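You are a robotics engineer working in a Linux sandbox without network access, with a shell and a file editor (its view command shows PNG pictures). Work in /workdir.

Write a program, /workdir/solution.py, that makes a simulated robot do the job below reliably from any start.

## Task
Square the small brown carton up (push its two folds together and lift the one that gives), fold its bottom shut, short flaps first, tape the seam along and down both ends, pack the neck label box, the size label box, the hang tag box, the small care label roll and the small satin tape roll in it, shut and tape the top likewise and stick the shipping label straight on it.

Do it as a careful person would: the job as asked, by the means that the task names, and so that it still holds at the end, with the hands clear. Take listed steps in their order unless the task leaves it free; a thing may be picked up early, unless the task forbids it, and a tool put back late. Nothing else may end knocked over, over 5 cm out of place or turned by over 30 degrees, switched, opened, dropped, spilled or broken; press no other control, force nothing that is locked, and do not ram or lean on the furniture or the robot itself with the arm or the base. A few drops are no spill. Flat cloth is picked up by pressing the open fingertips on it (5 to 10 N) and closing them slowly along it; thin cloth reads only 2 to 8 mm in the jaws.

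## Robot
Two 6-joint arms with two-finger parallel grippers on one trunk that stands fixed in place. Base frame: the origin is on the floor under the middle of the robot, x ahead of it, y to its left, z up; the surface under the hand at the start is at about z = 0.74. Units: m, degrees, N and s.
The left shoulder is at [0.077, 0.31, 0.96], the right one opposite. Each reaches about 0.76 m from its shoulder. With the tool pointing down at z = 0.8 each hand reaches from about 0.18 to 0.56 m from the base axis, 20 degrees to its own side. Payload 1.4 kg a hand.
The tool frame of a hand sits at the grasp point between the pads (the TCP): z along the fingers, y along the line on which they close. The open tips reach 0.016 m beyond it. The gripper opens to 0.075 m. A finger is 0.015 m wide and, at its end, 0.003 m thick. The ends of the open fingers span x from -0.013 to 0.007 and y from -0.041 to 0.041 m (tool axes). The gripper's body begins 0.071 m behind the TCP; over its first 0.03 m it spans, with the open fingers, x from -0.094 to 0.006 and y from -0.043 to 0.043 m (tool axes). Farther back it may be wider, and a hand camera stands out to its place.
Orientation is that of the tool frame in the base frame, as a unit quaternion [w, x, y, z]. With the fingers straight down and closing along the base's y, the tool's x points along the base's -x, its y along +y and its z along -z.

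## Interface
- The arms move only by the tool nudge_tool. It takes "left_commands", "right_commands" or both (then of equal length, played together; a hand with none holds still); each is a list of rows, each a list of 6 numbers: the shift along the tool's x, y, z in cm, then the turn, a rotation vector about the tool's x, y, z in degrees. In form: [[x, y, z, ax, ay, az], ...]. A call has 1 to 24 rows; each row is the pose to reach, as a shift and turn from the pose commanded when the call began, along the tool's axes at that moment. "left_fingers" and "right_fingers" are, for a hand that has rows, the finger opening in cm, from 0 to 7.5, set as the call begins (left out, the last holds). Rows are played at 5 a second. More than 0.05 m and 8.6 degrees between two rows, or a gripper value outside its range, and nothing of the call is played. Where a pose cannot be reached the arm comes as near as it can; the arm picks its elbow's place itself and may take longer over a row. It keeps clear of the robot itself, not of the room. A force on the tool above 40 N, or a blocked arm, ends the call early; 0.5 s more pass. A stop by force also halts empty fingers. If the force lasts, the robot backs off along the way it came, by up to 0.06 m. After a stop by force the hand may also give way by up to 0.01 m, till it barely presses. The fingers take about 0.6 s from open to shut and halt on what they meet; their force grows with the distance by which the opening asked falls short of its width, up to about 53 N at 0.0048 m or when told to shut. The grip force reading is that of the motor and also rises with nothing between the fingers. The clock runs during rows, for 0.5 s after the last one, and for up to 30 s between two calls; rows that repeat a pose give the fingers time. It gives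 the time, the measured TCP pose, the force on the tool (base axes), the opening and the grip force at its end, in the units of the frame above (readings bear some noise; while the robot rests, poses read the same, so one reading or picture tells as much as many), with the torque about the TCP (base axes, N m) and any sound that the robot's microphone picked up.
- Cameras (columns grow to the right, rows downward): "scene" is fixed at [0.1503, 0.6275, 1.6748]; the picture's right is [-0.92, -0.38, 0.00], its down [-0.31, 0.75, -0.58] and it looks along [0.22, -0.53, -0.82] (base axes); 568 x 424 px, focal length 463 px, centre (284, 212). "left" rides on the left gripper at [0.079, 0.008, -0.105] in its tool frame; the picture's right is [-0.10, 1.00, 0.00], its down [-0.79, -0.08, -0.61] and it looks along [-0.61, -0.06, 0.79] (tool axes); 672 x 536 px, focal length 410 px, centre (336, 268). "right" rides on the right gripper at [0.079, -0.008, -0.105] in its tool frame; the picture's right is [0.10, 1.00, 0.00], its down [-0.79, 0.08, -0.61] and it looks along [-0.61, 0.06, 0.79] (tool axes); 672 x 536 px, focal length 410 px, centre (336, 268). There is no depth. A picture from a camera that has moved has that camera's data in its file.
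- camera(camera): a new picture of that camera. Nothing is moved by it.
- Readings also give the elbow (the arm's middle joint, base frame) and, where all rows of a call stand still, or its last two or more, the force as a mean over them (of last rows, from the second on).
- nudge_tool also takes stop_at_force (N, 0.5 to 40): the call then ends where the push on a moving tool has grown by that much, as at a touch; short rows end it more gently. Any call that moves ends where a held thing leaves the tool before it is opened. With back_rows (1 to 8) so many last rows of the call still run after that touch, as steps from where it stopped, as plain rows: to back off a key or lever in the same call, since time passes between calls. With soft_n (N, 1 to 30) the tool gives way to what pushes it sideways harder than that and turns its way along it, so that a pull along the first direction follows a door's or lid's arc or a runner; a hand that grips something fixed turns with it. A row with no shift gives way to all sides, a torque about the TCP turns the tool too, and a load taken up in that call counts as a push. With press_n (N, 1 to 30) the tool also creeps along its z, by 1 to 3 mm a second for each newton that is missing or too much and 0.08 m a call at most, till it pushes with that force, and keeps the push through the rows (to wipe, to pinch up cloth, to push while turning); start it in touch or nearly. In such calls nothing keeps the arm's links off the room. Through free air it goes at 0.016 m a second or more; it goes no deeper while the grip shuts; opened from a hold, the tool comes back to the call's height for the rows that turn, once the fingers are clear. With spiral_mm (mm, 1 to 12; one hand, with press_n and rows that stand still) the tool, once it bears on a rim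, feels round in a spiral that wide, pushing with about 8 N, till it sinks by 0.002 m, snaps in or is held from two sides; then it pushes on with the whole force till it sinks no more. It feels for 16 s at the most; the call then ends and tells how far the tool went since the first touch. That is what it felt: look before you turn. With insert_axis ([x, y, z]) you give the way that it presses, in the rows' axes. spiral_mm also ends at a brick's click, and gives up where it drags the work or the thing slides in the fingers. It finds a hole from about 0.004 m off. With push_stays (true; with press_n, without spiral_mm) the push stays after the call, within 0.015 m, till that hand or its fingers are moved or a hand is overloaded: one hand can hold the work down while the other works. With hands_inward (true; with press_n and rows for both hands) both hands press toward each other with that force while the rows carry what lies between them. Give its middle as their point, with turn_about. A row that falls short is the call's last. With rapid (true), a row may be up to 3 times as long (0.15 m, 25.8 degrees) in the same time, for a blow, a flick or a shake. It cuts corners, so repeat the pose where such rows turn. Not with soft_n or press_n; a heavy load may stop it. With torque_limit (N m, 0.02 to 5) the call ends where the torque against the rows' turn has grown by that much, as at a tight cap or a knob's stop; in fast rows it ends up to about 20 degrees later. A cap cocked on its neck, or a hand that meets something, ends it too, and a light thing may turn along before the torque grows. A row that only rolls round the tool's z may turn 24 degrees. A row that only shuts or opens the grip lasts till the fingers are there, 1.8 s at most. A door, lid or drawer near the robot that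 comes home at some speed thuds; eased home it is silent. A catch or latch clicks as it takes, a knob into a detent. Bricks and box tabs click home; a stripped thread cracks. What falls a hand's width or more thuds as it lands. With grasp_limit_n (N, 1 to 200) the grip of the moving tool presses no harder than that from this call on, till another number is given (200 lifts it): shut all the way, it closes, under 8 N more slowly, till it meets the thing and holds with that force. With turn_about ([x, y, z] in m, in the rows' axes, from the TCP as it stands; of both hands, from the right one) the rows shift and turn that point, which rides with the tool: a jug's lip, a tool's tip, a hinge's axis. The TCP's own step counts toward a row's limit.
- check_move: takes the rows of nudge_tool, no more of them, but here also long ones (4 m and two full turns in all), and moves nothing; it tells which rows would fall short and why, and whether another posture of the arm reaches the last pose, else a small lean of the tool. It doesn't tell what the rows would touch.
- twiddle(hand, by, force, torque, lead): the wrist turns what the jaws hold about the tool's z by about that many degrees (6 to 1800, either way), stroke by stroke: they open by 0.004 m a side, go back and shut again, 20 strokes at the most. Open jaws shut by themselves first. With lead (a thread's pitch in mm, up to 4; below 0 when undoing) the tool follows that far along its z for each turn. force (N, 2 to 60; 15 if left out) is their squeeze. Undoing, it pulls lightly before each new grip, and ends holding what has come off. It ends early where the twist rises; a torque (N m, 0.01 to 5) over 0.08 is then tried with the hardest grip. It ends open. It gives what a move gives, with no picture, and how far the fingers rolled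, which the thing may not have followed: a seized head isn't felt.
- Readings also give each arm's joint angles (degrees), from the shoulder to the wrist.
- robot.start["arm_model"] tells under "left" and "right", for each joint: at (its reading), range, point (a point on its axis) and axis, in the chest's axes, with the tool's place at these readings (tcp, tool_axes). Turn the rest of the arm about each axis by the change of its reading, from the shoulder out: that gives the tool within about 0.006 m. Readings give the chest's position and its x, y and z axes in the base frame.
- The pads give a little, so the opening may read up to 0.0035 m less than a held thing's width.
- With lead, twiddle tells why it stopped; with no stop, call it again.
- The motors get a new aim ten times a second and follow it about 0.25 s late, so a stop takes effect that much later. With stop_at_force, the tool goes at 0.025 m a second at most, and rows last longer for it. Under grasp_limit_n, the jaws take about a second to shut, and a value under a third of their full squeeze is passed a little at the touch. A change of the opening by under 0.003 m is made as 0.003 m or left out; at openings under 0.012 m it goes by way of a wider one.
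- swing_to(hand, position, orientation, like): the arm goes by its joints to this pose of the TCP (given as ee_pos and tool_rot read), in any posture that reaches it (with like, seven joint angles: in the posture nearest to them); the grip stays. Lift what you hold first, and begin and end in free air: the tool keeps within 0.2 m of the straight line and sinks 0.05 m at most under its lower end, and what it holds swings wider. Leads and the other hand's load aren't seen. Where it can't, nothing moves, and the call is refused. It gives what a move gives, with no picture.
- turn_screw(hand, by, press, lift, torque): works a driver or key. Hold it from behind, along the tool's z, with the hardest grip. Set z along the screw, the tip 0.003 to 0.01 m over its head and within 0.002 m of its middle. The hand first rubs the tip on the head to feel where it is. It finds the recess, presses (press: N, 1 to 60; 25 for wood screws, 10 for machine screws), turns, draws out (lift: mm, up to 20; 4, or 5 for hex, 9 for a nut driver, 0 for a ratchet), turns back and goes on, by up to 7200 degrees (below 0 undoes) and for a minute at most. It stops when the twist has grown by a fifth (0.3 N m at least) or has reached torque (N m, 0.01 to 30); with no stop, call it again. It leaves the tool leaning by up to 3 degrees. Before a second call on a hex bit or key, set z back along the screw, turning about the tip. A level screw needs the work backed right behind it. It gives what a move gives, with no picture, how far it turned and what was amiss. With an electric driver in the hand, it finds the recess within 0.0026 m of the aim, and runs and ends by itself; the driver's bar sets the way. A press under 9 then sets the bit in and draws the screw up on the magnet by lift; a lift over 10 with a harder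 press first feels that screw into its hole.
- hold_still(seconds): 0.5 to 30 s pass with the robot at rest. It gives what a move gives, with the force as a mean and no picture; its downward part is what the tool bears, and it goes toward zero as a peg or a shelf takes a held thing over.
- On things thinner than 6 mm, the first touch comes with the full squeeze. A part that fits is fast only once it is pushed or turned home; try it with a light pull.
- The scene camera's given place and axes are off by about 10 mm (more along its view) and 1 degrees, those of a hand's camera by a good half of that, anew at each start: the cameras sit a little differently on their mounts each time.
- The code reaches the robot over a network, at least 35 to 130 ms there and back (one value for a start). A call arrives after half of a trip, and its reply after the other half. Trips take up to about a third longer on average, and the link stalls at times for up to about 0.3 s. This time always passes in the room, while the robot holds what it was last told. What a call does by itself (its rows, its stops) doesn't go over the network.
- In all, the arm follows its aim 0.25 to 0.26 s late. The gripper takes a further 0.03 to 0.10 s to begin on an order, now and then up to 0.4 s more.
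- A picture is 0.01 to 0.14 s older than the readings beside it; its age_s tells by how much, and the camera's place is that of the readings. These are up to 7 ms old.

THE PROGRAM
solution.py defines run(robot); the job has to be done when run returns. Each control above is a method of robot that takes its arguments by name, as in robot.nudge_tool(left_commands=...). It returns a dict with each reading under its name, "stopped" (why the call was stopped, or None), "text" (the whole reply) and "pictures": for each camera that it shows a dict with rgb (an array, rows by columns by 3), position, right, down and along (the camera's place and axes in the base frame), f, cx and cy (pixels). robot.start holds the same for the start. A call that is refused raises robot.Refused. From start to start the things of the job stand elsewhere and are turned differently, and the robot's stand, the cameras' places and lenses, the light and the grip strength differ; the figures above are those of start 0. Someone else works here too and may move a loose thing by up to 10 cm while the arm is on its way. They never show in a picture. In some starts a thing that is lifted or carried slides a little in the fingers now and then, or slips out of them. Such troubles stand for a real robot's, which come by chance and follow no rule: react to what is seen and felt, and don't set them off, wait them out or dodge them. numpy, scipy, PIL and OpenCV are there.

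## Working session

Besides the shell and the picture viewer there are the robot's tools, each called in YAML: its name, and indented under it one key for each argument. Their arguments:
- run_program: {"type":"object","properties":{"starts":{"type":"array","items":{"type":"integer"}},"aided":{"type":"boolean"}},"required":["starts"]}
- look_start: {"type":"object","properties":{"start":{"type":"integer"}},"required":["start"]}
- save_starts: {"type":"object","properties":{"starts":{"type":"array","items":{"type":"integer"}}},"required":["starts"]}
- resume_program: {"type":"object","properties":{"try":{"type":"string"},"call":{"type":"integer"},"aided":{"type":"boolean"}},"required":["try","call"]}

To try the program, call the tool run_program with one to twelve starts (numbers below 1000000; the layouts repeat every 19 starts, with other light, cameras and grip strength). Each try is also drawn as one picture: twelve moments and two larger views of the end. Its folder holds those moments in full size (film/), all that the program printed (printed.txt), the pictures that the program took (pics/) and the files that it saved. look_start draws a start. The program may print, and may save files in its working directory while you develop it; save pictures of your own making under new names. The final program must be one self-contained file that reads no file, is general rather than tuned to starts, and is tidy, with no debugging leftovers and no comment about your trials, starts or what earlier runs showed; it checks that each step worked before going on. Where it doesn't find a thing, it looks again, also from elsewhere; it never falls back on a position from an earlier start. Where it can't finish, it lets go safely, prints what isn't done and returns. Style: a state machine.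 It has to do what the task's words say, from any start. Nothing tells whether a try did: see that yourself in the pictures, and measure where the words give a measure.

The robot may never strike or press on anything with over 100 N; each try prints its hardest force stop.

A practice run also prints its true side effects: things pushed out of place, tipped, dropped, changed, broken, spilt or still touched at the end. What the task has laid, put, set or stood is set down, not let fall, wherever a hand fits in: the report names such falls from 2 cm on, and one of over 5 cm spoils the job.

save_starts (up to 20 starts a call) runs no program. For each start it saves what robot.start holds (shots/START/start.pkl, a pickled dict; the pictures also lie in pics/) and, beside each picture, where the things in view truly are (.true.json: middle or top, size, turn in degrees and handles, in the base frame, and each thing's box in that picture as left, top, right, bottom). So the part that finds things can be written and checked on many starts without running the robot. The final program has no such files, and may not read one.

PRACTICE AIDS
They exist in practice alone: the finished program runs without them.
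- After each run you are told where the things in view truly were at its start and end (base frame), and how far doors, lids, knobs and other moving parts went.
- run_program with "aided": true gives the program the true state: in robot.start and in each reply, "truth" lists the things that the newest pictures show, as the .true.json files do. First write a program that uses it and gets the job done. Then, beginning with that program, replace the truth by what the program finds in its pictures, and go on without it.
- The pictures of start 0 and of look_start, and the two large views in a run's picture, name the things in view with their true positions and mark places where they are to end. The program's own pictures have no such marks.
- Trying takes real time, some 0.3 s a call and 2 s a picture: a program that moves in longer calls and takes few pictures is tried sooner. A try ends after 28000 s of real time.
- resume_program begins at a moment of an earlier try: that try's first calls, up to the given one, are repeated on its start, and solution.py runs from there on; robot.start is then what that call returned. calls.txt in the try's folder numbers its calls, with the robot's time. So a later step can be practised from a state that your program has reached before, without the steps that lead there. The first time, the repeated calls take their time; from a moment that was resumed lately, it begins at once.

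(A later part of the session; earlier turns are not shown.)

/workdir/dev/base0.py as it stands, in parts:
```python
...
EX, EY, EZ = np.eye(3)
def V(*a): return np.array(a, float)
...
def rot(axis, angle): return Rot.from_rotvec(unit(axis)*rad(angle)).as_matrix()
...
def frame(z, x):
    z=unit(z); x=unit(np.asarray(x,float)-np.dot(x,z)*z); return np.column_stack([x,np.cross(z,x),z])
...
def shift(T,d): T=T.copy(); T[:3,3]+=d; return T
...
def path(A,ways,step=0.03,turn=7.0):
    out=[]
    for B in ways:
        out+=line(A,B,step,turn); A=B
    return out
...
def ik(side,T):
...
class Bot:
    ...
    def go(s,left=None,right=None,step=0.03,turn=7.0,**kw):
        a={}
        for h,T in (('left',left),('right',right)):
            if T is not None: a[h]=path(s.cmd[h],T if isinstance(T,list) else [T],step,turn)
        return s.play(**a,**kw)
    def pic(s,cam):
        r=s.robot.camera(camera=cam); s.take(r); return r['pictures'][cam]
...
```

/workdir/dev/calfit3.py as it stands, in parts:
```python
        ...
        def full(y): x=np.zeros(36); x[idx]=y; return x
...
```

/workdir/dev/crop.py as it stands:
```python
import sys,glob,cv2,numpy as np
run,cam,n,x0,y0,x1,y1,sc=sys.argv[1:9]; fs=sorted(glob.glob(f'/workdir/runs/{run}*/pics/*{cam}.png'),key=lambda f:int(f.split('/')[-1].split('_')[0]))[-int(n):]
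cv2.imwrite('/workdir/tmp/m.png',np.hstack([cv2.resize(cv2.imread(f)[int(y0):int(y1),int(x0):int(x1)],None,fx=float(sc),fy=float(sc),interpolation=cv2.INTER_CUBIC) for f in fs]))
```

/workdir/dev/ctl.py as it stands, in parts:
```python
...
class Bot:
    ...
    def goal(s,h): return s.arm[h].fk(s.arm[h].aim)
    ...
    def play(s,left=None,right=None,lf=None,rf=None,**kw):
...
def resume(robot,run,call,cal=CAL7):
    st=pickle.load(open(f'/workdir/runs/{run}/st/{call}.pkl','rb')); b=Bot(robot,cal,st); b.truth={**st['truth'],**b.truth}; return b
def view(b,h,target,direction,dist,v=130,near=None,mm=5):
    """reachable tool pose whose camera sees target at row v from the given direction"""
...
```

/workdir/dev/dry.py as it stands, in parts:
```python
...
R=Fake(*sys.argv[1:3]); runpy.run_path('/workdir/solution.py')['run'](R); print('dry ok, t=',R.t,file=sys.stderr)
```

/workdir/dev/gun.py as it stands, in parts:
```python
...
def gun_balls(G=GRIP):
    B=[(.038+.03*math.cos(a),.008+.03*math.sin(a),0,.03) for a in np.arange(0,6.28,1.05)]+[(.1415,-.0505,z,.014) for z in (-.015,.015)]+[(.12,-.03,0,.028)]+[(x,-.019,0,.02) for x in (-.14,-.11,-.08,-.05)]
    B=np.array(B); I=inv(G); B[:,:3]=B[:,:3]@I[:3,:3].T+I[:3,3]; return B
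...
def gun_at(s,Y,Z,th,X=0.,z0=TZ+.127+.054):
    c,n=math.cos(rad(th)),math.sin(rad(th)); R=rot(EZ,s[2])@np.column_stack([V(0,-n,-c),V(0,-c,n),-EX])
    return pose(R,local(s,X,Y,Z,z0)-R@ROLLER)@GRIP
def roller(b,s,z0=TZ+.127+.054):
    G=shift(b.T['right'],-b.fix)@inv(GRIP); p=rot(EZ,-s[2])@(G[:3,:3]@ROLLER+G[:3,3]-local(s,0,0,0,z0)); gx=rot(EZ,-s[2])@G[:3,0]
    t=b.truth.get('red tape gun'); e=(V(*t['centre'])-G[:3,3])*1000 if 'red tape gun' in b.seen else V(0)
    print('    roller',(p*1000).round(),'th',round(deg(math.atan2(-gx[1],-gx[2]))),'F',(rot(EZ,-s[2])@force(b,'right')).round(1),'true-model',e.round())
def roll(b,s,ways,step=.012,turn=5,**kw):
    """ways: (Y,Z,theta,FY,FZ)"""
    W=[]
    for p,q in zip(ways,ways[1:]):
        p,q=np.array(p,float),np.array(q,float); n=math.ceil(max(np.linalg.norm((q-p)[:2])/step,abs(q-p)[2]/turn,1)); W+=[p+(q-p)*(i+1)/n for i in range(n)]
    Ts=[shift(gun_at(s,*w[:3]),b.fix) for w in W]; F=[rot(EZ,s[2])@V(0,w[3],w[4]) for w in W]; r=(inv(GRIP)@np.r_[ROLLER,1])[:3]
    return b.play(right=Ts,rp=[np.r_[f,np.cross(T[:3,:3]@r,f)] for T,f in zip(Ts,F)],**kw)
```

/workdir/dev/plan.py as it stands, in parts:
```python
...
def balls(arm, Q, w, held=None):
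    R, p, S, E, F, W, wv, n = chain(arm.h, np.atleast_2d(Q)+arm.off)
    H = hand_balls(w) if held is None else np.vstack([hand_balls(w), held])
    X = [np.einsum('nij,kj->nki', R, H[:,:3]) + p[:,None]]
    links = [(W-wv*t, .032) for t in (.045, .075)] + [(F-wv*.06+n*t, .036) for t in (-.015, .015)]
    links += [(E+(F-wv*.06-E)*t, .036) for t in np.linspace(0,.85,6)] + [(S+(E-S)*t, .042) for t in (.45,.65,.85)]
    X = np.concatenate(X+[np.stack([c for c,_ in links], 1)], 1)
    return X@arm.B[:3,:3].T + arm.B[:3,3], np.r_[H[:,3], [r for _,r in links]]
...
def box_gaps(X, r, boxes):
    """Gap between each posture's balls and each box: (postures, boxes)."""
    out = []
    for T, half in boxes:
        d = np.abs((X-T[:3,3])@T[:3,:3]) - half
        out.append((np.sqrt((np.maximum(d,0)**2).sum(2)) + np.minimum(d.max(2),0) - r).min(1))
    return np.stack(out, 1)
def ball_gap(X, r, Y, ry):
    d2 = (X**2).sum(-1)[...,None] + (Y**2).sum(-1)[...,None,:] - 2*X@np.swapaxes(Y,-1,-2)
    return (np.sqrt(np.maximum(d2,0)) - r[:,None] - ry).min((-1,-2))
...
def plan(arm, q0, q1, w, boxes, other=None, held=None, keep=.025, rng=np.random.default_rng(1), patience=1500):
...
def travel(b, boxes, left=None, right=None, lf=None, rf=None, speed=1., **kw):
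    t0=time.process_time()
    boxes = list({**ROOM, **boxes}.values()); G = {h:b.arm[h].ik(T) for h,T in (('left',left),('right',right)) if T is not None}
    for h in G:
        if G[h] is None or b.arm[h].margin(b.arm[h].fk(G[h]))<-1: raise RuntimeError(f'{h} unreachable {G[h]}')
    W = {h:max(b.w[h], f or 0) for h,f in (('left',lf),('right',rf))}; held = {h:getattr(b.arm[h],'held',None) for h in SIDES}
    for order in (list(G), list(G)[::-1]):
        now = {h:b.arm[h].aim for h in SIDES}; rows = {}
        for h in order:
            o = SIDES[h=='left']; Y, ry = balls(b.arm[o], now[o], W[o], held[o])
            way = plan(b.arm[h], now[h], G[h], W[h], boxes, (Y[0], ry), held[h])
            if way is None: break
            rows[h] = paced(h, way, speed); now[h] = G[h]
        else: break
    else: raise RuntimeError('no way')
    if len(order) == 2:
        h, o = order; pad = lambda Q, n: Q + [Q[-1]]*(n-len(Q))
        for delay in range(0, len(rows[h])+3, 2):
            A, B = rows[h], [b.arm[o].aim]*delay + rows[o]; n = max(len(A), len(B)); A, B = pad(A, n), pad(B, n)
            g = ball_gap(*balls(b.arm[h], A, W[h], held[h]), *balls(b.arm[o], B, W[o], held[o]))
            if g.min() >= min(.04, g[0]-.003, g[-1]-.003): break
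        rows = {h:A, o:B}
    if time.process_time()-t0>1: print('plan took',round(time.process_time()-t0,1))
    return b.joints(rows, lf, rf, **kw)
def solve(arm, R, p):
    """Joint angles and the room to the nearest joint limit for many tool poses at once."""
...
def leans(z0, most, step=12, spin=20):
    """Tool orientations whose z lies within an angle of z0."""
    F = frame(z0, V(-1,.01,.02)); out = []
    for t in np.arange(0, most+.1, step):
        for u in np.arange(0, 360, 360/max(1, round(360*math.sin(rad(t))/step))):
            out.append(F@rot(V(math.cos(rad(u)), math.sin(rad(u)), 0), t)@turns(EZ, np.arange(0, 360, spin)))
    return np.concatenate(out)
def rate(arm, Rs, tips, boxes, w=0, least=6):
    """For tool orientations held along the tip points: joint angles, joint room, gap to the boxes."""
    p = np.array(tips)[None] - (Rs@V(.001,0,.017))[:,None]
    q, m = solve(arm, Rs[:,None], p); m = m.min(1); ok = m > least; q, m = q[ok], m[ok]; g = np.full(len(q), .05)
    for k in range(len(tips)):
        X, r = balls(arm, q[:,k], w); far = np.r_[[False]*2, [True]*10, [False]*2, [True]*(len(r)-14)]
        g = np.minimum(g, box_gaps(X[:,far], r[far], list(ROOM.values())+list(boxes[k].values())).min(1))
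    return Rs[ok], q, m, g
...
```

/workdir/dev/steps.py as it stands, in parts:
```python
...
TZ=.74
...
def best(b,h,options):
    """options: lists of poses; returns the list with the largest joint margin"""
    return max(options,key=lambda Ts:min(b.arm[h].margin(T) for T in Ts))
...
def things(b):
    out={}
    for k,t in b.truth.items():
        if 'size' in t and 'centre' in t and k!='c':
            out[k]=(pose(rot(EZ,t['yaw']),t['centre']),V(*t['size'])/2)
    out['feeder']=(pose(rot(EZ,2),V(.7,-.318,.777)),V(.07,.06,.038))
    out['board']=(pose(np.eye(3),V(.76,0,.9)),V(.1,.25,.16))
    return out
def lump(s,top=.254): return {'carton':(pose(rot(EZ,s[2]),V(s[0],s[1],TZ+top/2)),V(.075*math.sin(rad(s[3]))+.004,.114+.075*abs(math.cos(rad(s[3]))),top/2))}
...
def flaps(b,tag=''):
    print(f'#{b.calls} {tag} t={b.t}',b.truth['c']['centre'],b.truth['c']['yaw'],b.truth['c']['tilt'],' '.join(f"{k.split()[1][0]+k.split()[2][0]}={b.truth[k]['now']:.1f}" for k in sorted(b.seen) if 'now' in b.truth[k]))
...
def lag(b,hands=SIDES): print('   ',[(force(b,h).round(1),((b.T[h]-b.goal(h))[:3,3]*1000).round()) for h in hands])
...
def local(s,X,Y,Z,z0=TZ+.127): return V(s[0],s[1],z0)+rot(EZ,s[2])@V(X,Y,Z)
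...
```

View /workdir/tmp/m.png

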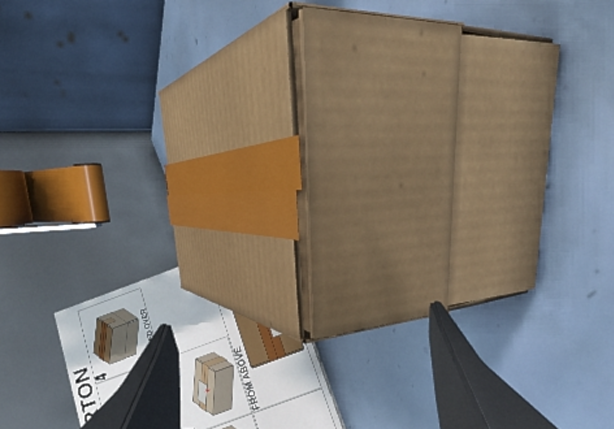

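```bash
cd /workdir
cat tmp/lay.py; python3 tmp/lay.py
```

```text
import sys; sys.path.insert(0,'/workdir/dev')
from ctl import *
import json,glob,cv2
def things(k):
    seen={}
    for f in glob.glob(f'/workdir/shots/{k}/pics/*.true.json'):
        d=json.load(open(f))
        for t in (d if isinstance(d,list) else d.get('things',d)): seen[t['name']]=t
    return seen
if __name__=='__main__':
  tiles=[]
  S=330
  for k in range(19):
    st=pickle.load(open(f'shots/{k}/start.pkl','rb')); p=st['pictures']['scene']
    X,Y=np.meshgrid(np.arange(.95,-.05,-1/S),np.arange(.62,-.75,-1/S),indexing='ij')
    P=np.stack([X,Y,X*0+.745],-1)-np.array(p['position']); z=P@np.array(p['along'])
    im=cv2.remap(np.ascontiguousarray(p['rgb'][...,::-1]),(p['cx']+p['f']*(P@np.array(p['right']))/z).astype('f4'),(p['cy']+p['f']*(P@np.array(p['down']))/z).astype('f4'),cv2.INTER_LINEAR)
    px=lambda x,y:(int((.62-y)*S),int((.95-x)*S))
    for n,t in things(k).items():
        if 'size' in t and 'centre' in t:
            sx,sy=t['size'][:2]; a=(-sx/2,sx/2); b=(-sy/2,sy/2)
            if n=='small brown carton': a=(-.11,.26); b=(-.127,.127)
            R=rot(EZ,t['yaw']); pts=[px(*(V(*t['centre'])+R@V(u,v,0))[:2]) for u,v in ((a[0],b[0]),(a[1],b[0]),(a[1],b[1]),(a[0],b[1]))]
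            cv2.polylines(im,[np.array(pts)],True,(0,255,255),1)
    for y in (.3,-.3):
        cv2.circle(im,px(.06,y),4,(0,0,255),-1); cv2.circle(im,px(.06,y),int(.5*S),(0,0,255),1)
    cv2.putText(im,str(k),(5,25),0,.9,(0,255,0),2); tiles.append(im)
  tiles.append(tiles[0]*0)
  cv2.imwrite('tmp/m.png',np.vstack([np.hstack(tiles[i:i+4]) for i in range(0,20,4)]))
```

View /workdir/tmp/m.png

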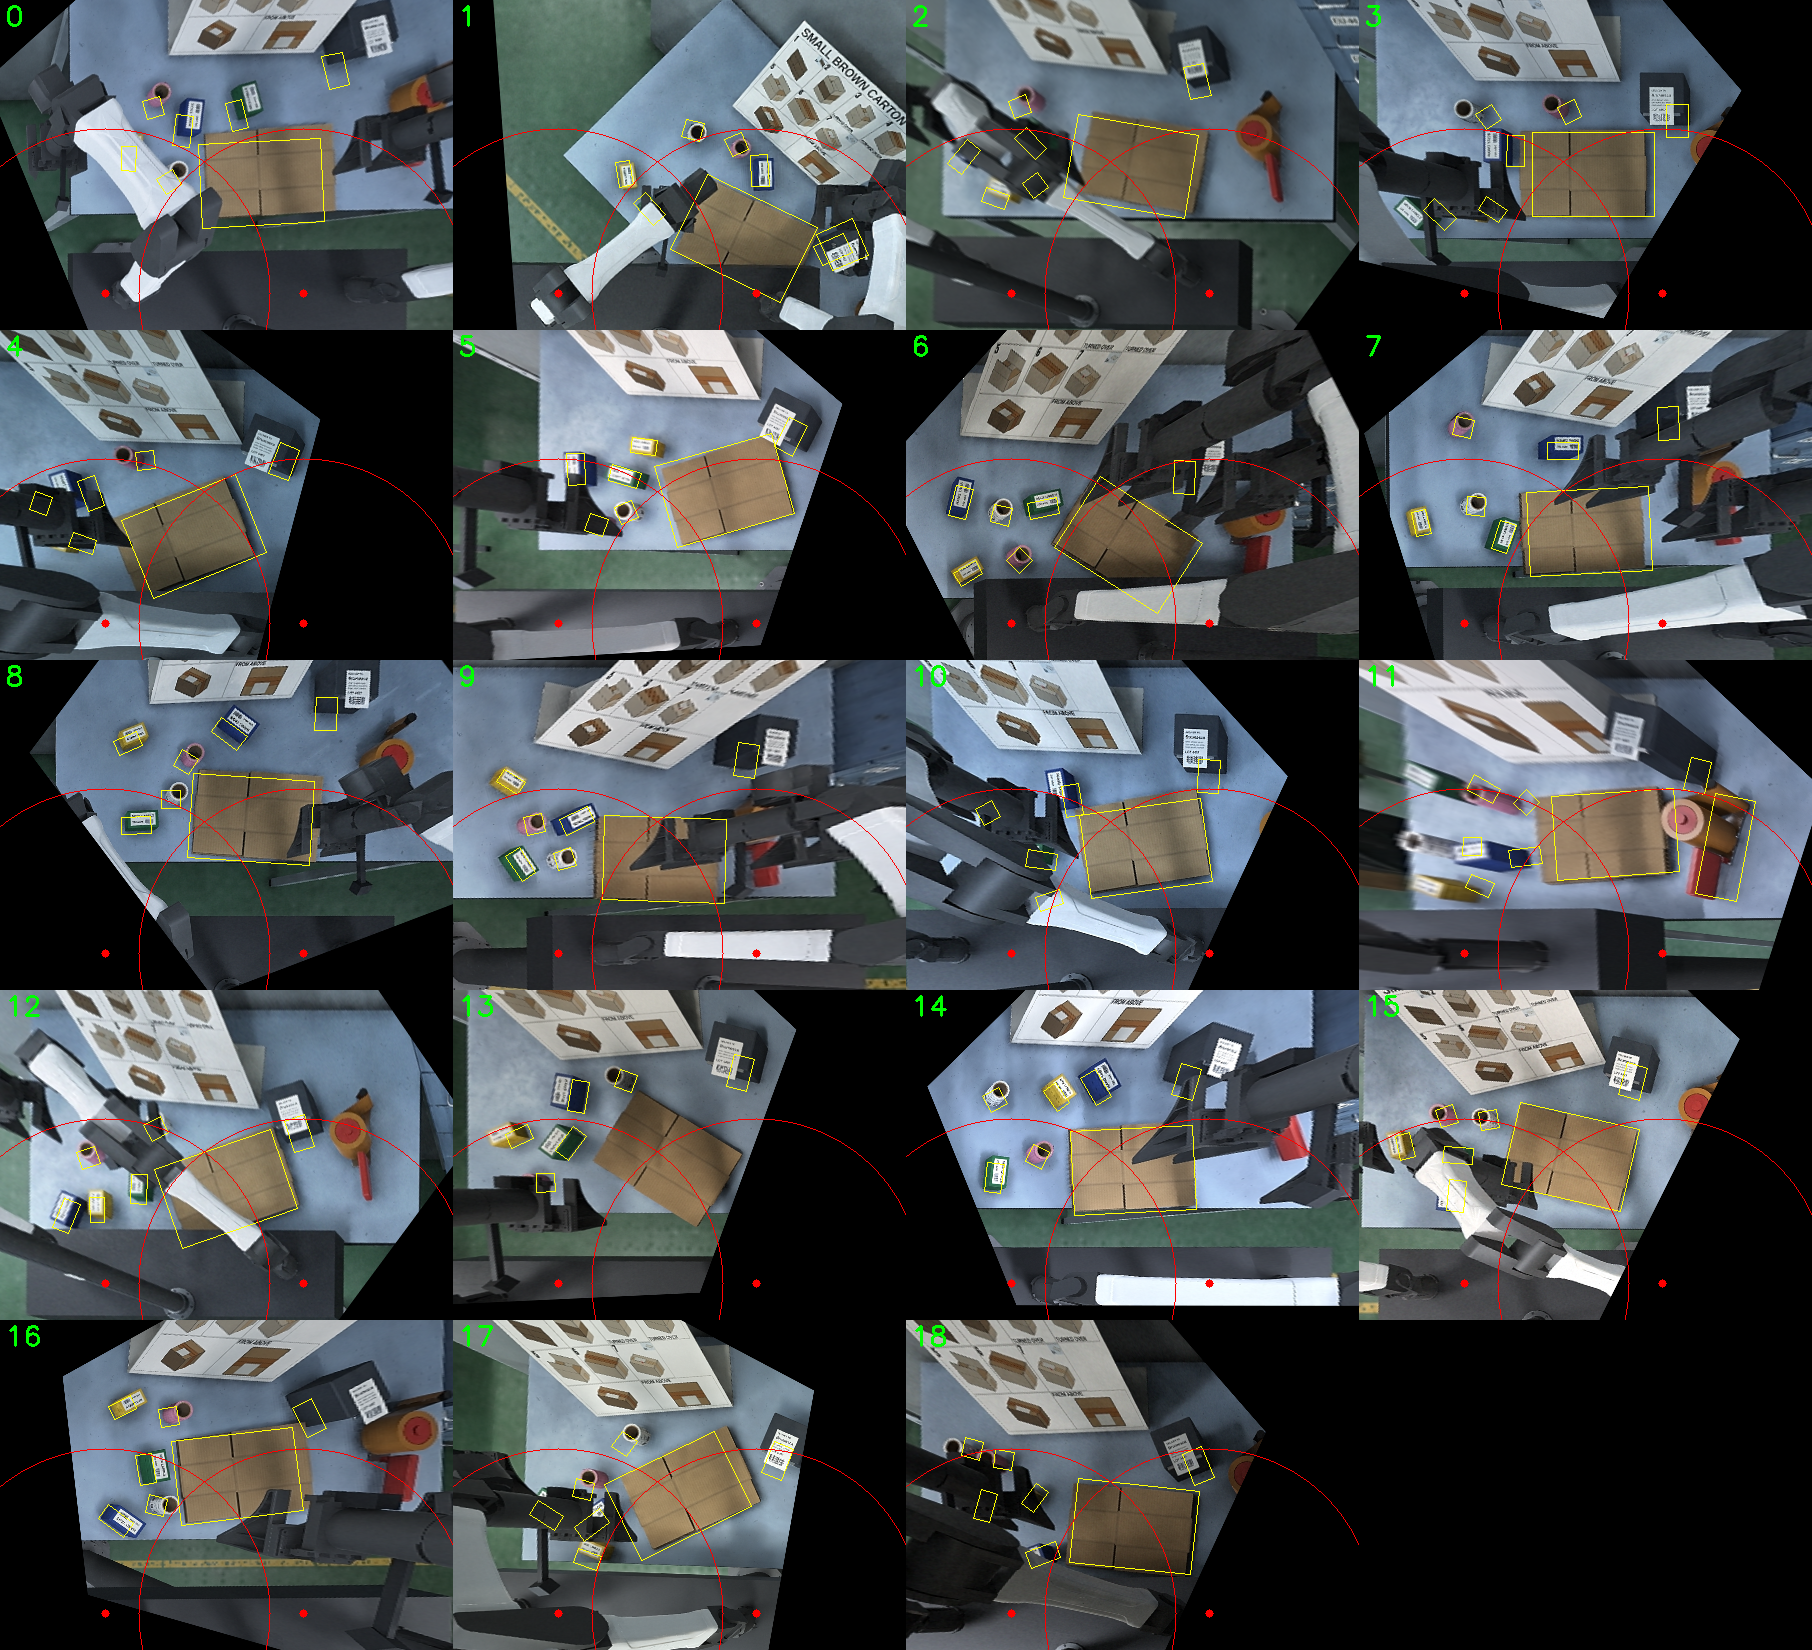

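```bash
cd /workdir; cat >> dev/gun.py <<'E'
def anchor(b,s,W,z0=TZ+.181):
    la,ra=b.arm['left'],b.arm['right']; Y,ry=balls(ra,np.array([ra.ik(gun_at(s,*w[:3],z0=z0)) for w in W]),.022,ra.held); Rs=leans(-EZ,66,11,20); best=(-9,)
    for Ya in (-.03,.03,.08):
        p=local(s,.056,Ya,0,z0); R,q,m,g=rate(la,Rs,[p],[lump(s,z0-TZ)],least=10)
        if not len(q): continue
        X,r=balls(la,q[:,0],0); G=np.min([ball_gap(X,r,y,ry) for y in Y],0); sc=np.minimum(G,.03)/.01+np.minimum(g,.006)/.003+np.minimum(m,25)/25-R[:,2,2]; i=np.argmax(sc)
        if sc[i]>best[0]: best=(sc[i],tip(R[i],p),Ya,G[i],g[i],m[i],rot(EZ,-s[2])@R[i])
    print('anchor',best[2:]); return best[1]
E
cat > solution.py <<'E'
import sys; sys.path.insert(0,'/workdir/dev')
from gun import *
def run(robot):
    b=resume(robot,'039_start7',150); s=(.411,-.018,45,90); arm=b.arm['right']; arm.held=gun_balls(); arm.load=(.45,V(.062,-.01,0)); b.fix=V(.002,.002,.007)
    W=[(-.03,.012,5,1,-5),(.03,.012,20,0,-5),(.07,.012,54,0,-5),(.10,.012,54,0,-5),(.1135,.012,54,0,-4),(.122,.0085,54,-2.5,-2.5),(.1255,0,54,-4.5,0),(.1255,-.045,54,-4.5,0),(.1255,-.045,54,0,0),(.15,-.045,54,0,0),(.17,.05,30,0,0),(-.2,.08,0,0,0)]
    H=anchor(b,s,W[:-1]); B={**things(b),**lump(s,.181)}; B.pop('red tape gun')
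    travel(b,B,left=shift(H,EZ*.02),lf=0); b.go(left=H,step=.008); b.play(left=[H]*2,lp=-EZ*13); flaps(b,'anchor'); lag(b,['left'])
    for i,j in ((0,3),(3,6),(6,7),(7,9),(9,10)):
        roll(b,s,W[i:j+1],step=.007); flaps(b,str(W[j])); roller(b,s)
    b.go(left=shift(H,EZ*.02),lp=[EZ*0])
    travel(b,B,left=view(b,'left',local(s,0,.11,.04),rot(EZ,45)@V(0,-.85,-.5),.26),right=gun_at(s,-.2,.06,0),lf=.075); b.pic('left')
E
DRY=1 python3 dev/dry.py 039_start7 150 2>&1 | grep -v '^#\|>\|roller' | tail -6
```

```text
dry ok, t= 26.400000000000002
anchor (0.08, np.float64(0.010474450873408977), np.float64(0.006365885644220143), np.float64(39.907339176640484), array([[ 0.0505,  0.898 , -0.437 ],
       [ 0.6178, -0.3719, -0.6929],
       [-0.7847, -0.2349, -0.5736]]))
    [(array([-0.5,  1.9,  2.1]), array([-32.,  27., -59.]))]
```

resume_program:
  try: "039_start7"
  call: 150
  aided: true

```text
start 7: the program ran to its end; ended at 284 s after 13 calls; force stops 1, the hardest at 45 N; side effects: ship gun is still touched; picture: runs/045_start7/film.png
truly, at the start (base frame, m): small brown carton middle [0.335, -0.004, 0.742], turned -87.0 degrees; neck label box middle [0.322, 0.181, 0.757], turned -19.0 degrees; small brown carton inside top [0.29, -0.006, 0.818], turned -87.0 degrees; size label box middle [0.365, 0.431, 0.755], turned -167.0 degrees; hang tag box middle [0.584, 0.002, 0.758], turned -90.0 degrees; small care label roll middle [0.416, 0.265, 0.756], turned -94.0 degrees; small satin tape roll middle [0.654, 0.303, 0.756], turned -13.0 degrees; shipping label middle [0.667, -0.318, 0.815], turned -88.0 degrees; small brown carton front bottom flap middle [0.246, -0.008, 0.742], turned to 0.0 degrees (shut 90.0, open 0.0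); small brown carton left bottom flap middle [0.248, 0.027, 0.748], turned to 0.0 degrees (shut 90.0, open 0.0); small brown carton left wall middle [0.333, 0.032, 0.748], turned to 2.0 degrees (shut 90.0, open 0.0); small brown carton back bottom flap middle [0.254, -0.158, 0.751], turned to 0.0 degrees (shut 90.0, open 0.0); small brown carton back wall middle [0.343, -0.153, 0.751], turned to 178.0 degrees (shut 90.0, open 0.0); small brown carton left top flap middle [0.418, 0.036, 0.748], turned to 0.0 degrees (shut 90.0, open 0.0); small brown carton front top flap middle [0.423, 0.001, 0.742], turned to 0.0 degrees (shut 90.0, open 0.0); small brown carton back top flap middle [0.431, -0.148, 0.751], turned to 0.0 degrees (shut 90.0, open 0.0)
truly, at the end (base frame, m): neck label box middle [0.27, 0.418, 0.757], turned -10.0 degrees; small brown carton inside top [0.409, -0.02, 0.911], turned -45.0 degrees; size label box middle [0.365, 0.431, 0.755], turned -167.0 degrees; hang tag box middle [0.54, 0.329, 0.758], turned -28.0 degrees; small care label roll middle [0.457, 0.421, 0.756], turned -94.0 degrees; small satin tape roll middle [0.654, 0.303, 0.756], turned -13.0 degrees; shipping label middle [0.667, -0.318, 0.815], turned -88.0 degrees; red tape gun middle [0.276, 0.121, 1.127], turned -72.0 degrees; small brown carton left bottom flap middle [0.358, 0.03, 0.913], turned to 90.0 degrees (shut 90.0, open 0.0); small brown carton left wall middle [0.332, 0.058, 0.866], turned to 87.9 degrees (shut 90.0, open 0.0); small brown carton back bottom flap middle [0.441, 0.004, 0.917], turned to 90.3 degrees (shut 90.0, open 0.0); small brown carton back wall middle [0.468, 0.031, 0.866], turned to 92.1 degrees (shut 90.0, open 0.0); small brown carton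 front bottom flap middle [0.382, -0.047, 0.917], turned to 90.3 degrees (shut 90.0, open 0.0); small brown carton left top flap middle [0.332, 0.058, 0.782], turned to -1.1 degrees (shut 90.0, open 0.0); small brown carton back top flap middle [0.467, 0.03, 0.778], turned to 2.0 degrees (shut 90.0, open 0.0)
truly, parts that move: small brown carton front bottom flap turns from 90 (shut) to 0 (open) degrees: 0 at the start, 0 to 90.3 on the way, 90.3 at the end; small brown carton left bottom flap turns from 90 (shut) to 0 (open) degrees: 0 at the start, 0 to 90 on the way, 90 at the end; small brown carton left wall turns from 90 (shut) to 0 (open) degrees: 2 at the start, 2 to 87.9 on the way, 87.9 at the end; small brown carton back bottom flap turns from 90 (shut) to 0 (open) degrees: 0 at the start, 0 to 90.3 on the way, 90.3 at the end; small brown carton back wall turns from 90 (shut) to 0 (open) degrees: 178 at the start, 92.1 to 178 on the way, 92.1 at the end; small brown carton left top flap turns from 90 (shut) to 0 (open) degrees: 0 at the start, -1.1 to 0 on the way, -1.1 at the end; small brown carton front top flap turns from 90 (shut) to 0 (open) degrees: 0 at the start, 0 to 0 on the way, 0 at the end; small brown carton back top flap turns from 90 (shut) to 0 (open) degrees: 0 at the start, 0 to 3.6 on the way, 2 at the end
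anchor (0.08, np.float64(0.010474450873408977), np.float64(0.006365885644220143), np.float64(39.907339176640484), array([[ 0.0505,  0.898 , -0.437 ],
       [ 0.6178, -0.3719, -0.6929],
       [-0.7847, -0.2349, -0.5736]]))
#153 anchor t=262.9 [0.356, -0.072, 0.866] -45.0 90 bb=90.3 bt=3.4 bw=92.1 fb=90.3 lb=90.0 lt=-1.1 lw=87.9
    [(array([ -1.2,   2.3, -10.4]), array([ 3., -3.,  0.]))]
  >154 ['heard: rip, rip, rip']
#154 (0.1, 0.012, 54, 0, -5) t=267.7 [0.356, -0.072, 0.867] -45.0 90 bb=90.3 bt=3.4 bw=92.1 fb=90.3 lb=90.0 lt=-1.1 lw=87.9
    roller [-2. 94.  7.] th 55 F [-1.5  0.7  0.1] true-model [1. 0. 1.]
#155 (0.1255, 0, 54, -4.5, 0) t=269.4 [0.356, -0.072, 0.867] -45.0 90 bb=90.3 bt=3.4 bw=92.1 fb=90.3 lb=90.0 lt=-1.1 lw=87.9
    roller [-15.  91.   8.] th 59 F [-0.2 -0.8  2.7] true-model [-0.  2.  1.]
#156 (0.1255, -0.045, 54, -4.5, 0) t=271.4 [0.356, -0.072, 0.866] -45.0 90 bb=90.3 bt=3.4 bw=92.1 fb=90.3 lb=90.0 lt=-1.1 lw=87.9
    roller [-8. 79.  6.] th 63 F [ 1.3  0.3 -2.8] true-model [0. 1. 2.]
  >157 ['heard: rip']
#157 (0.15, -0.045, 54, 0, 0) t=273.2 [0.356, -0.072, 0.867] -45.0 90 bb=90.3 bt=3.3 bw=92.1 fb=90.3 lb=90.0 lt=-1.1 lw=87.9
    roller [ -1. 145. -45.] th 55 F [-0.4  0.1  2.7] true-model [ 1. -0. -0.]
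#158 (0.17, 0.05, 30, 0, 0) t=276.6 [0.356, -0.072, 0.867] -45.0 90 bb=90.3 bt=3.3 bw=92.1 fb=90.3 lb=90.0 lt=-1.1 lw=87.9
    roller [  4. 171.  46.] th 30 F [-1.8 -0.1  2.5] true-model [-3.  3. -2.]
  >160 ['the left forearm leant on something, up to 17 N', 'heard: snap', 'stopped in row 18 (right hand): the force on the tool passed its limit at 45 N (the readings are from after the stop); the commanded pose is now the measured one']
```

```bash
cd /workdir; python3 dev/crop.py 045 left 1 100 0 572 330 1.1
```

```text
(no output)
```

View /workdir/tmp/m.png

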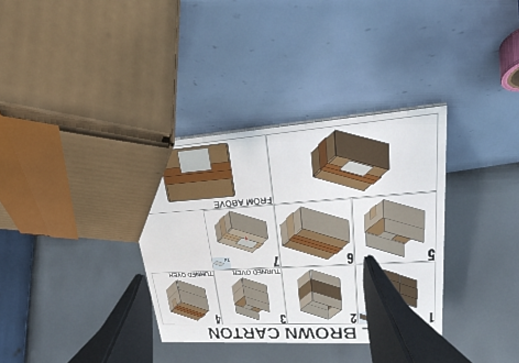

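```bash
cd /workdir
python3 - <<'E'
s=open('dev/plan.py').read()
s=s.replace("""            way = plan(b.arm[h], now[h], G[h], W[h], boxes, (Y[0], ry), held[h])
""","""            if len(G) == 2 and not rows and ball_gap(*balls(b.arm[h], G[h], W[h], held[h]), Y[0], ry)[0] < .02: break
            way = plan(b.arm[h], now[h], G[h], W[h], boxes, (Y[0], ry), held[h])
""")
open('dev/plan.py','w').write(s)
E
cat > solution.py <<'E'
import sys; sys.path.insert(0,'/workdir/dev')
from gun import *
def run(robot):
    b=resume(robot,'045_start7',154); s=(.411,-.018,45,90); arm=b.arm['right']; arm.held=gun_balls(); arm.load=(.45,V(.062,-.01,0)); b.fix=V(.002,.002,.007)
    W=[(.10,.012,54,0,-5),(.112,.012,54,0,-3),(.130,.004,54,0,0),(.130,-.010,54,0,0),(.1255,-.010,54,-4.5,-1),(.1255,-.05,54,-4.5,0),(.1255,-.05,54,0,0),(.145,-.05,54,0,0),(.17,.05,20,0,0)]
    B={**things(b),**lump(s,.181)}; B.pop('red tape gun')
    for i,j in ((0,3),(3,4),(4,5),(5,8)):
        roll(b,s,W[i:j+1],step=.007); flaps(b,str(W[j])); roller(b,s)
    b.go(left=shift(b.goal('left'),EZ*.02),lp=[EZ*0])
    travel(b,B,left=view(b,'left',local(s,0,.11,.04),rot(EZ,45)@V(0,-.85,-.5),.26),right=gun_at(s,-.2,.06,0),lf=.075); b.pic('left')
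E
DRY=1 python3 dev/dry.py 045_start7 154 -q
```

```text
dry ok, t= 15.2
```

resume_program:
  try: "045_start7"
  call: 154
  aided: true

```text
start 7: the program ran to its end; ended at 283 s after 7 calls; force stops 0; side effects: ship gun is still touched; picture: runs/046_start7/film.png
truly, at the start (base frame, m): small brown carton middle [0.335, -0.004, 0.742], turned -87.0 degrees; neck label box middle [0.322, 0.181, 0.757], turned -19.0 degrees; small brown carton inside top [0.29, -0.006, 0.818], turned -87.0 degrees; size label box middle [0.365, 0.431, 0.755], turned -167.0 degrees; hang tag box middle [0.584, 0.002, 0.758], turned -90.0 degrees; small care label roll middle [0.416, 0.265, 0.756], turned -94.0 degrees; small satin tape roll middle [0.654, 0.303, 0.756], turned -13.0 degrees; shipping label middle [0.667, -0.318, 0.815], turned -88.0 degrees; small brown carton front bottom flap middle [0.246, -0.008, 0.742], turned to 0.0 degrees (shut 90.0, open 0.0); small brown carton left bottom flap middle [0.248, 0.027, 0.748], turned to 0.0 degrees (shut 90.0, open 0.0); small brown carton left wall middle [0.333, 0.032, 0.748], turned to 2.0 degrees (shut 90.0, open 0.0); small brown carton back bottom flap middle [0.254, -0.158, 0.751], turned to 0.0 degrees (shut 90.0, open 0.0); small brown carton back wall middle [0.343, -0.153, 0.751], turned to 178.0 degrees (shut 90.0, open 0.0); small brown carton left top flap middle [0.418, 0.036, 0.748], turned to 0.0 degrees (shut 90.0, open 0.0); small brown carton front top flap middle [0.423, 0.001, 0.742], turned to 0.0 degrees (shut 90.0, open 0.0); small brown carton back top flap middle [0.431, -0.148, 0.751], turned to 0.0 degrees (shut 90.0, open 0.0)
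truly, at the end (base frame, m): small brown carton middle [0.358, -0.076, 0.866], turned -44.0 degrees; neck label box middle [0.27, 0.418, 0.757], turned -10.0 degrees; small brown carton inside top [0.411, -0.021, 0.911], turned -44.0 degrees; size label box middle [0.365, 0.431, 0.755], turned -167.0 degrees; hang tag box middle [0.54, 0.329, 0.758], turned -28.0 degrees; small care label roll middle [0.457, 0.421, 0.756], turned -94.0 degrees; small satin tape roll middle [0.654, 0.303, 0.756], turned -13.0 degrees; shipping label middle [0.667, -0.318, 0.815], turned -88.0 degrees; red tape gun middle [0.584, -0.196, 1.11], turned 100.0 degrees; small brown carton left bottom flap middle [0.36, 0.028, 0.913], turned to 89.9 degrees (shut 90.0, open 0.0); small brown carton left wall middle [0.333, 0.056, 0.866], turned to 87.9 degrees (shut 90.0, open 0.0); small brown carton back bottom flap middle [0.442, 0.003, 0.917], turned to 90.2 degrees (shut 90.0, open 0.0); small brown carton front bottom flap middle [0.384, -0.048, 0.917], turned to 90.2 degrees (shut 90.0, open 0.0); small brown carton left top flap middle [0.333, 0.056, 0.782], turned to -1.1 degrees (shut 90.0, open 0.0); small brown carton back wall middle [0.469, 0.031, 0.866], turned to 92.1 degrees (shut 90.0, open 0.0); small brown carton back top flap middle [0.468, 0.03, 0.778], turned to 1.7 degrees (shut 90.0, open 0.0)
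truly, parts that move: small brown carton front bottom flap turns from 90 (shut) to 0 (open) degrees: 0 at the start, 0 to 90.3 on the way, 90.2 at the end; small brown carton left bottom flap turns from 90 (shut) to 0 (open) degrees: 0 at the start, 0 to 90 on the way, 89.9 at the end; small brown carton left wall turns from 90 (shut) to 0 (open) degrees: 2 at the start, 2 to 87.9 on the way, 87.9 at the end; small brown carton back bottom flap turns from 90 (shut) to 0 (open) degrees: 0 at the start, 0 to 90.3 on the way, 90.2 at the end; small brown carton back wall turns from 90 (shut) to 0 (open) degrees: 178 at the start, 92.1 to 178 on the way, 92.1 at the end; small brown carton left top flap turns from 90 (shut) to 0 (open) degrees: 0 at the start, -1.1 to 0 on the way, -1.1 at the end; small brown carton front top flap turns from 90 (shut) to 0 (open) degrees: 0 at the start, 0 to 0 on the way, 0 at the end; small brown carton back top flap turns from 90 (shut) to 0 (open) degrees: 0 at the start, 0 to 3.6 on the way, 1.7 at the end
  >155 ['heard: rip']
#155 (0.13, -0.01, 54, 0, 0) t=269.6 [0.356, -0.072, 0.867] -45.0 90 bb=90.3 bt=3.4 bw=92.1 fb=90.3 lb=90.0 lt=-1.1 lw=87.9
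    roller [  1. 132. -11.] th 54 F [ 0.2 -0.5  3.6] true-model [ 1.  1. -1.]
  >156 ['heard: rip']
#156 (0.1255, -0.01, 54, -4.5, -1) t=270.4 [0.359, -0.074, 0.866] -44.0 90 bb=90.3 bt=2.9 bw=92.1 fb=90.3 lb=90.0 lt=-1.1 lw=87.9
    roller [ -4. 118. -13.] th 55 F [ 0.1 -3.8  2. ] true-model [-3.  3. -1.]
#157 (0.1255, -0.05, 54, -4.5, 0) t=272.2 [0.359, -0.074, 0.866] -44.0 90 bb=90.3 bt=2.9 bw=92.1 fb=90.3 lb=90.0 lt=-1.1 lw=87.9
    roller [ -3. 118. -49.] th 55 F [-0.4 -3.9  3.3] true-model [-3.  2. -0.]
  >158 ['heard: snap']
#158 (0.17, 0.05, 20, 0, 0) t=276.9 [0.359, -0.074, 0.867] -44.0 90 bb=90.3 bt=2.9 bw=92.1 fb=90.3 lb=89.9 lt=-1.1 lw=87.9
    roller [  5. 167.  48.] th 20 F [-4.5  0.   3. ] true-model [-3.  3. -2.]
```

```bash
cd /workdir; python3 dev/crop.py 046 left 1 100 0 572 330 1.1
```

```text
(no output)
```

View /workdir/tmp/m.png

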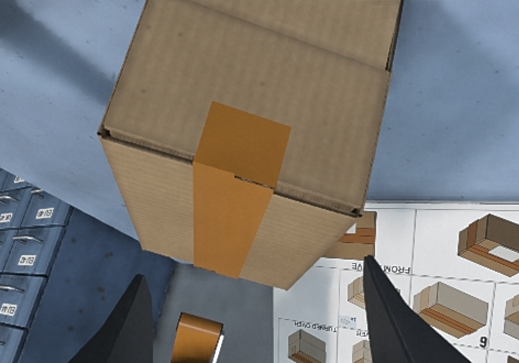

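```bash
cd /workdir
cp solution.py dev/exp046.py
cat > tmp/s2.py <<'E'
import sys; sys.path.insert(0,'/workdir/dev')
from gun import *
Z={'off':[0]*6,'mount':[0]*6,'base':[0]*6}; A={h:Arm(h,Z) for h in SIDES}
def search(h,x,y,psi,sense,span=180):
    sg=1 if h=='left' else -1; Rz=rot(EZ,psi); inward=-sg*EY; C=[];P=[]
    for u0 in range(0,360,10):
        u=rot(EY,u0)@EZ
        for tau in (5,10,15,20,25,30,36,44,52):
            for cam in (1,-1):
                if cam<0 and tau>30: continue
                C.append(frame(inward*math.cos(rad(tau))+u*math.sin(rad(tau)),u*cam)); P.append((u0,tau,cam))
    C=np.array(C); B=np.r_[0,np.linspace(0,span,10),span]; Zs=np.r_[.852,[.89]*10,.809]; m=np.full(len(C),99.); g=np.full(len(C),1.)
    for be,z in zip(B,Zs):
        R=Rz@rot(EY,sense*be)@C; p=V(x,y,z)+Rz@V(0,sg*.1135,0)-R@V(.001,0,.017); q,mm=solve(A[h],R,p); m=np.minimum(m,mm)
        X,r=balls(A[h],q,.04); g=np.minimum(g,box_gaps(X,r,list(ROOM.values())).min(1))
    m[g<.005]=-99; i=np.argmax(m); return round(m[i]),P[i],round(g[i]*1000)
for span in (180,100):
  for x in (.36,.42):
    for psi in (0,15,30,43):
        for sense in (1,-1): print(span,x,psi,sense,[search(h,x,0,psi,sense,span) for h in SIDES])
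E
python3 tmp/s2.py
```

```text
180 0.36 0 1 [(-61, (60, 5, 1), 8), (-61, (60, 5, 1), 8)]
180 0.36 0 -1 [(-18, (270, 5, -1), 5), (-18, (270, 5, -1), 5)]
180 0.36 15 1 [(-50, (250, 5, -1), 16), (-66, (70, 30, 1), 10)]
180 0.36 15 -1 [(-53, (300, 5, 1), 10), (-39, (260, 25, -1), 12)]
180 0.36 30 1 [(-99, (0, 5, 1), -54), (-63, (70, 52, 1), 18)]
180 0.36 30 -1 [(-99, (0, 5, 1), -54), (-71, (270, 30, -1), 14)]
180 0.36 43 1 [(-99, (0, 5, 1), -59), (-65, (70, 52, 1), 8)]
180 0.36 43 -1 [(-99, (0, 5, 1), -51), (-72, (270, 44, 1), 21)]
180 0.42 0 1 [(-47, (60, 5, 1), 7), (-47, (60, 5, 1), 7)]
180 0.42 0 -1 [(-24, (260, 15, -1), 7), (-24, (260, 15, -1), 7)]
180 0.42 15 1 [(-34, (260, 5, -1), 22), (-59, (70, 52, 1), 18)]
180 0.42 15 -1 [(-32, (300, 5, 1), 13), (-56, (270, 15, -1), 5)]
180 0.42 30 1 [(-49, (250, 5, -1), 10), (-61, (70, 52, 1), 18)]
180 0.42 30 -1 [(-48, (310, 10, 1), 9), (-72, (270, 30, -1), 21)]
180 0.42 43 1 [(-99, (0, 5, 1), -52), (-68, (80, 52, 1), 26)]
180 0.42 43 -1 [(-99, (0, 5, 1), -52), (-73, (270, 44, 1), 21)]
100 0.36 0 1 [(15, (120, 30, -1), 6), (15, (120, 30, -1), 6)]
100 0.36 0 -1 [(7, (230, 10, 1), 12), (7, (230, 10, 1), 12)]
100 0.36 15 1 [(8, (130, 52, 1), 50), (6, (100, 30, -1), 10)]
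100 0.36 15 -1 [(6, (230, 52, 1), 28), (5, (200, 30, -1), 16)]
100 0.36 30 1 [(18, (140, 52, 1), 26), (-14, (90, 30, -1), 15)]
100 0.36 30 -1 [(15, (240, 52, 1), 7), (-14, (190, 30, -1), 21)]
100 0.36 43 1 [(31, (130, 52, 1), 9), (-31, (90, 52, 1), 64)]
100 0.36 43 -1 [(-99, (0, 5, 1), -51), (-31, (190, 52, 1), 21)]
100 0.42 0 1 [(11, (110, 30, -1), 8), (11, (110, 30, -1), 8)]
100 0.42 0 -1 [(10, (210, 20, -1), 6), (10, (210, 20, -1), 6)]
100 0.42 15 1 [(12, (140, 30, 1), 47), (1, (90, 25, -1), 5)]
100 0.42 15 -1 [(12, (240, 30, 1), 47), (-2, (190, 25, -1), 21)]
100 0.42 30 1 [(21, (130, 52, 1), 50), (-26, (90, 52, 1), 64)]
100 0.42 30 -1 [(20, (230, 52, 1), 43), (-26, (190, 52, 1), 21)]
100 0.42 43 1 [(31, (120, 52, 1), 21), (-31, (90, 52, 1), 57)]
100 0.42 43 -1 [(31, (220, 52, 1), 7), (-31, (190, 52, 1), 21)]
```

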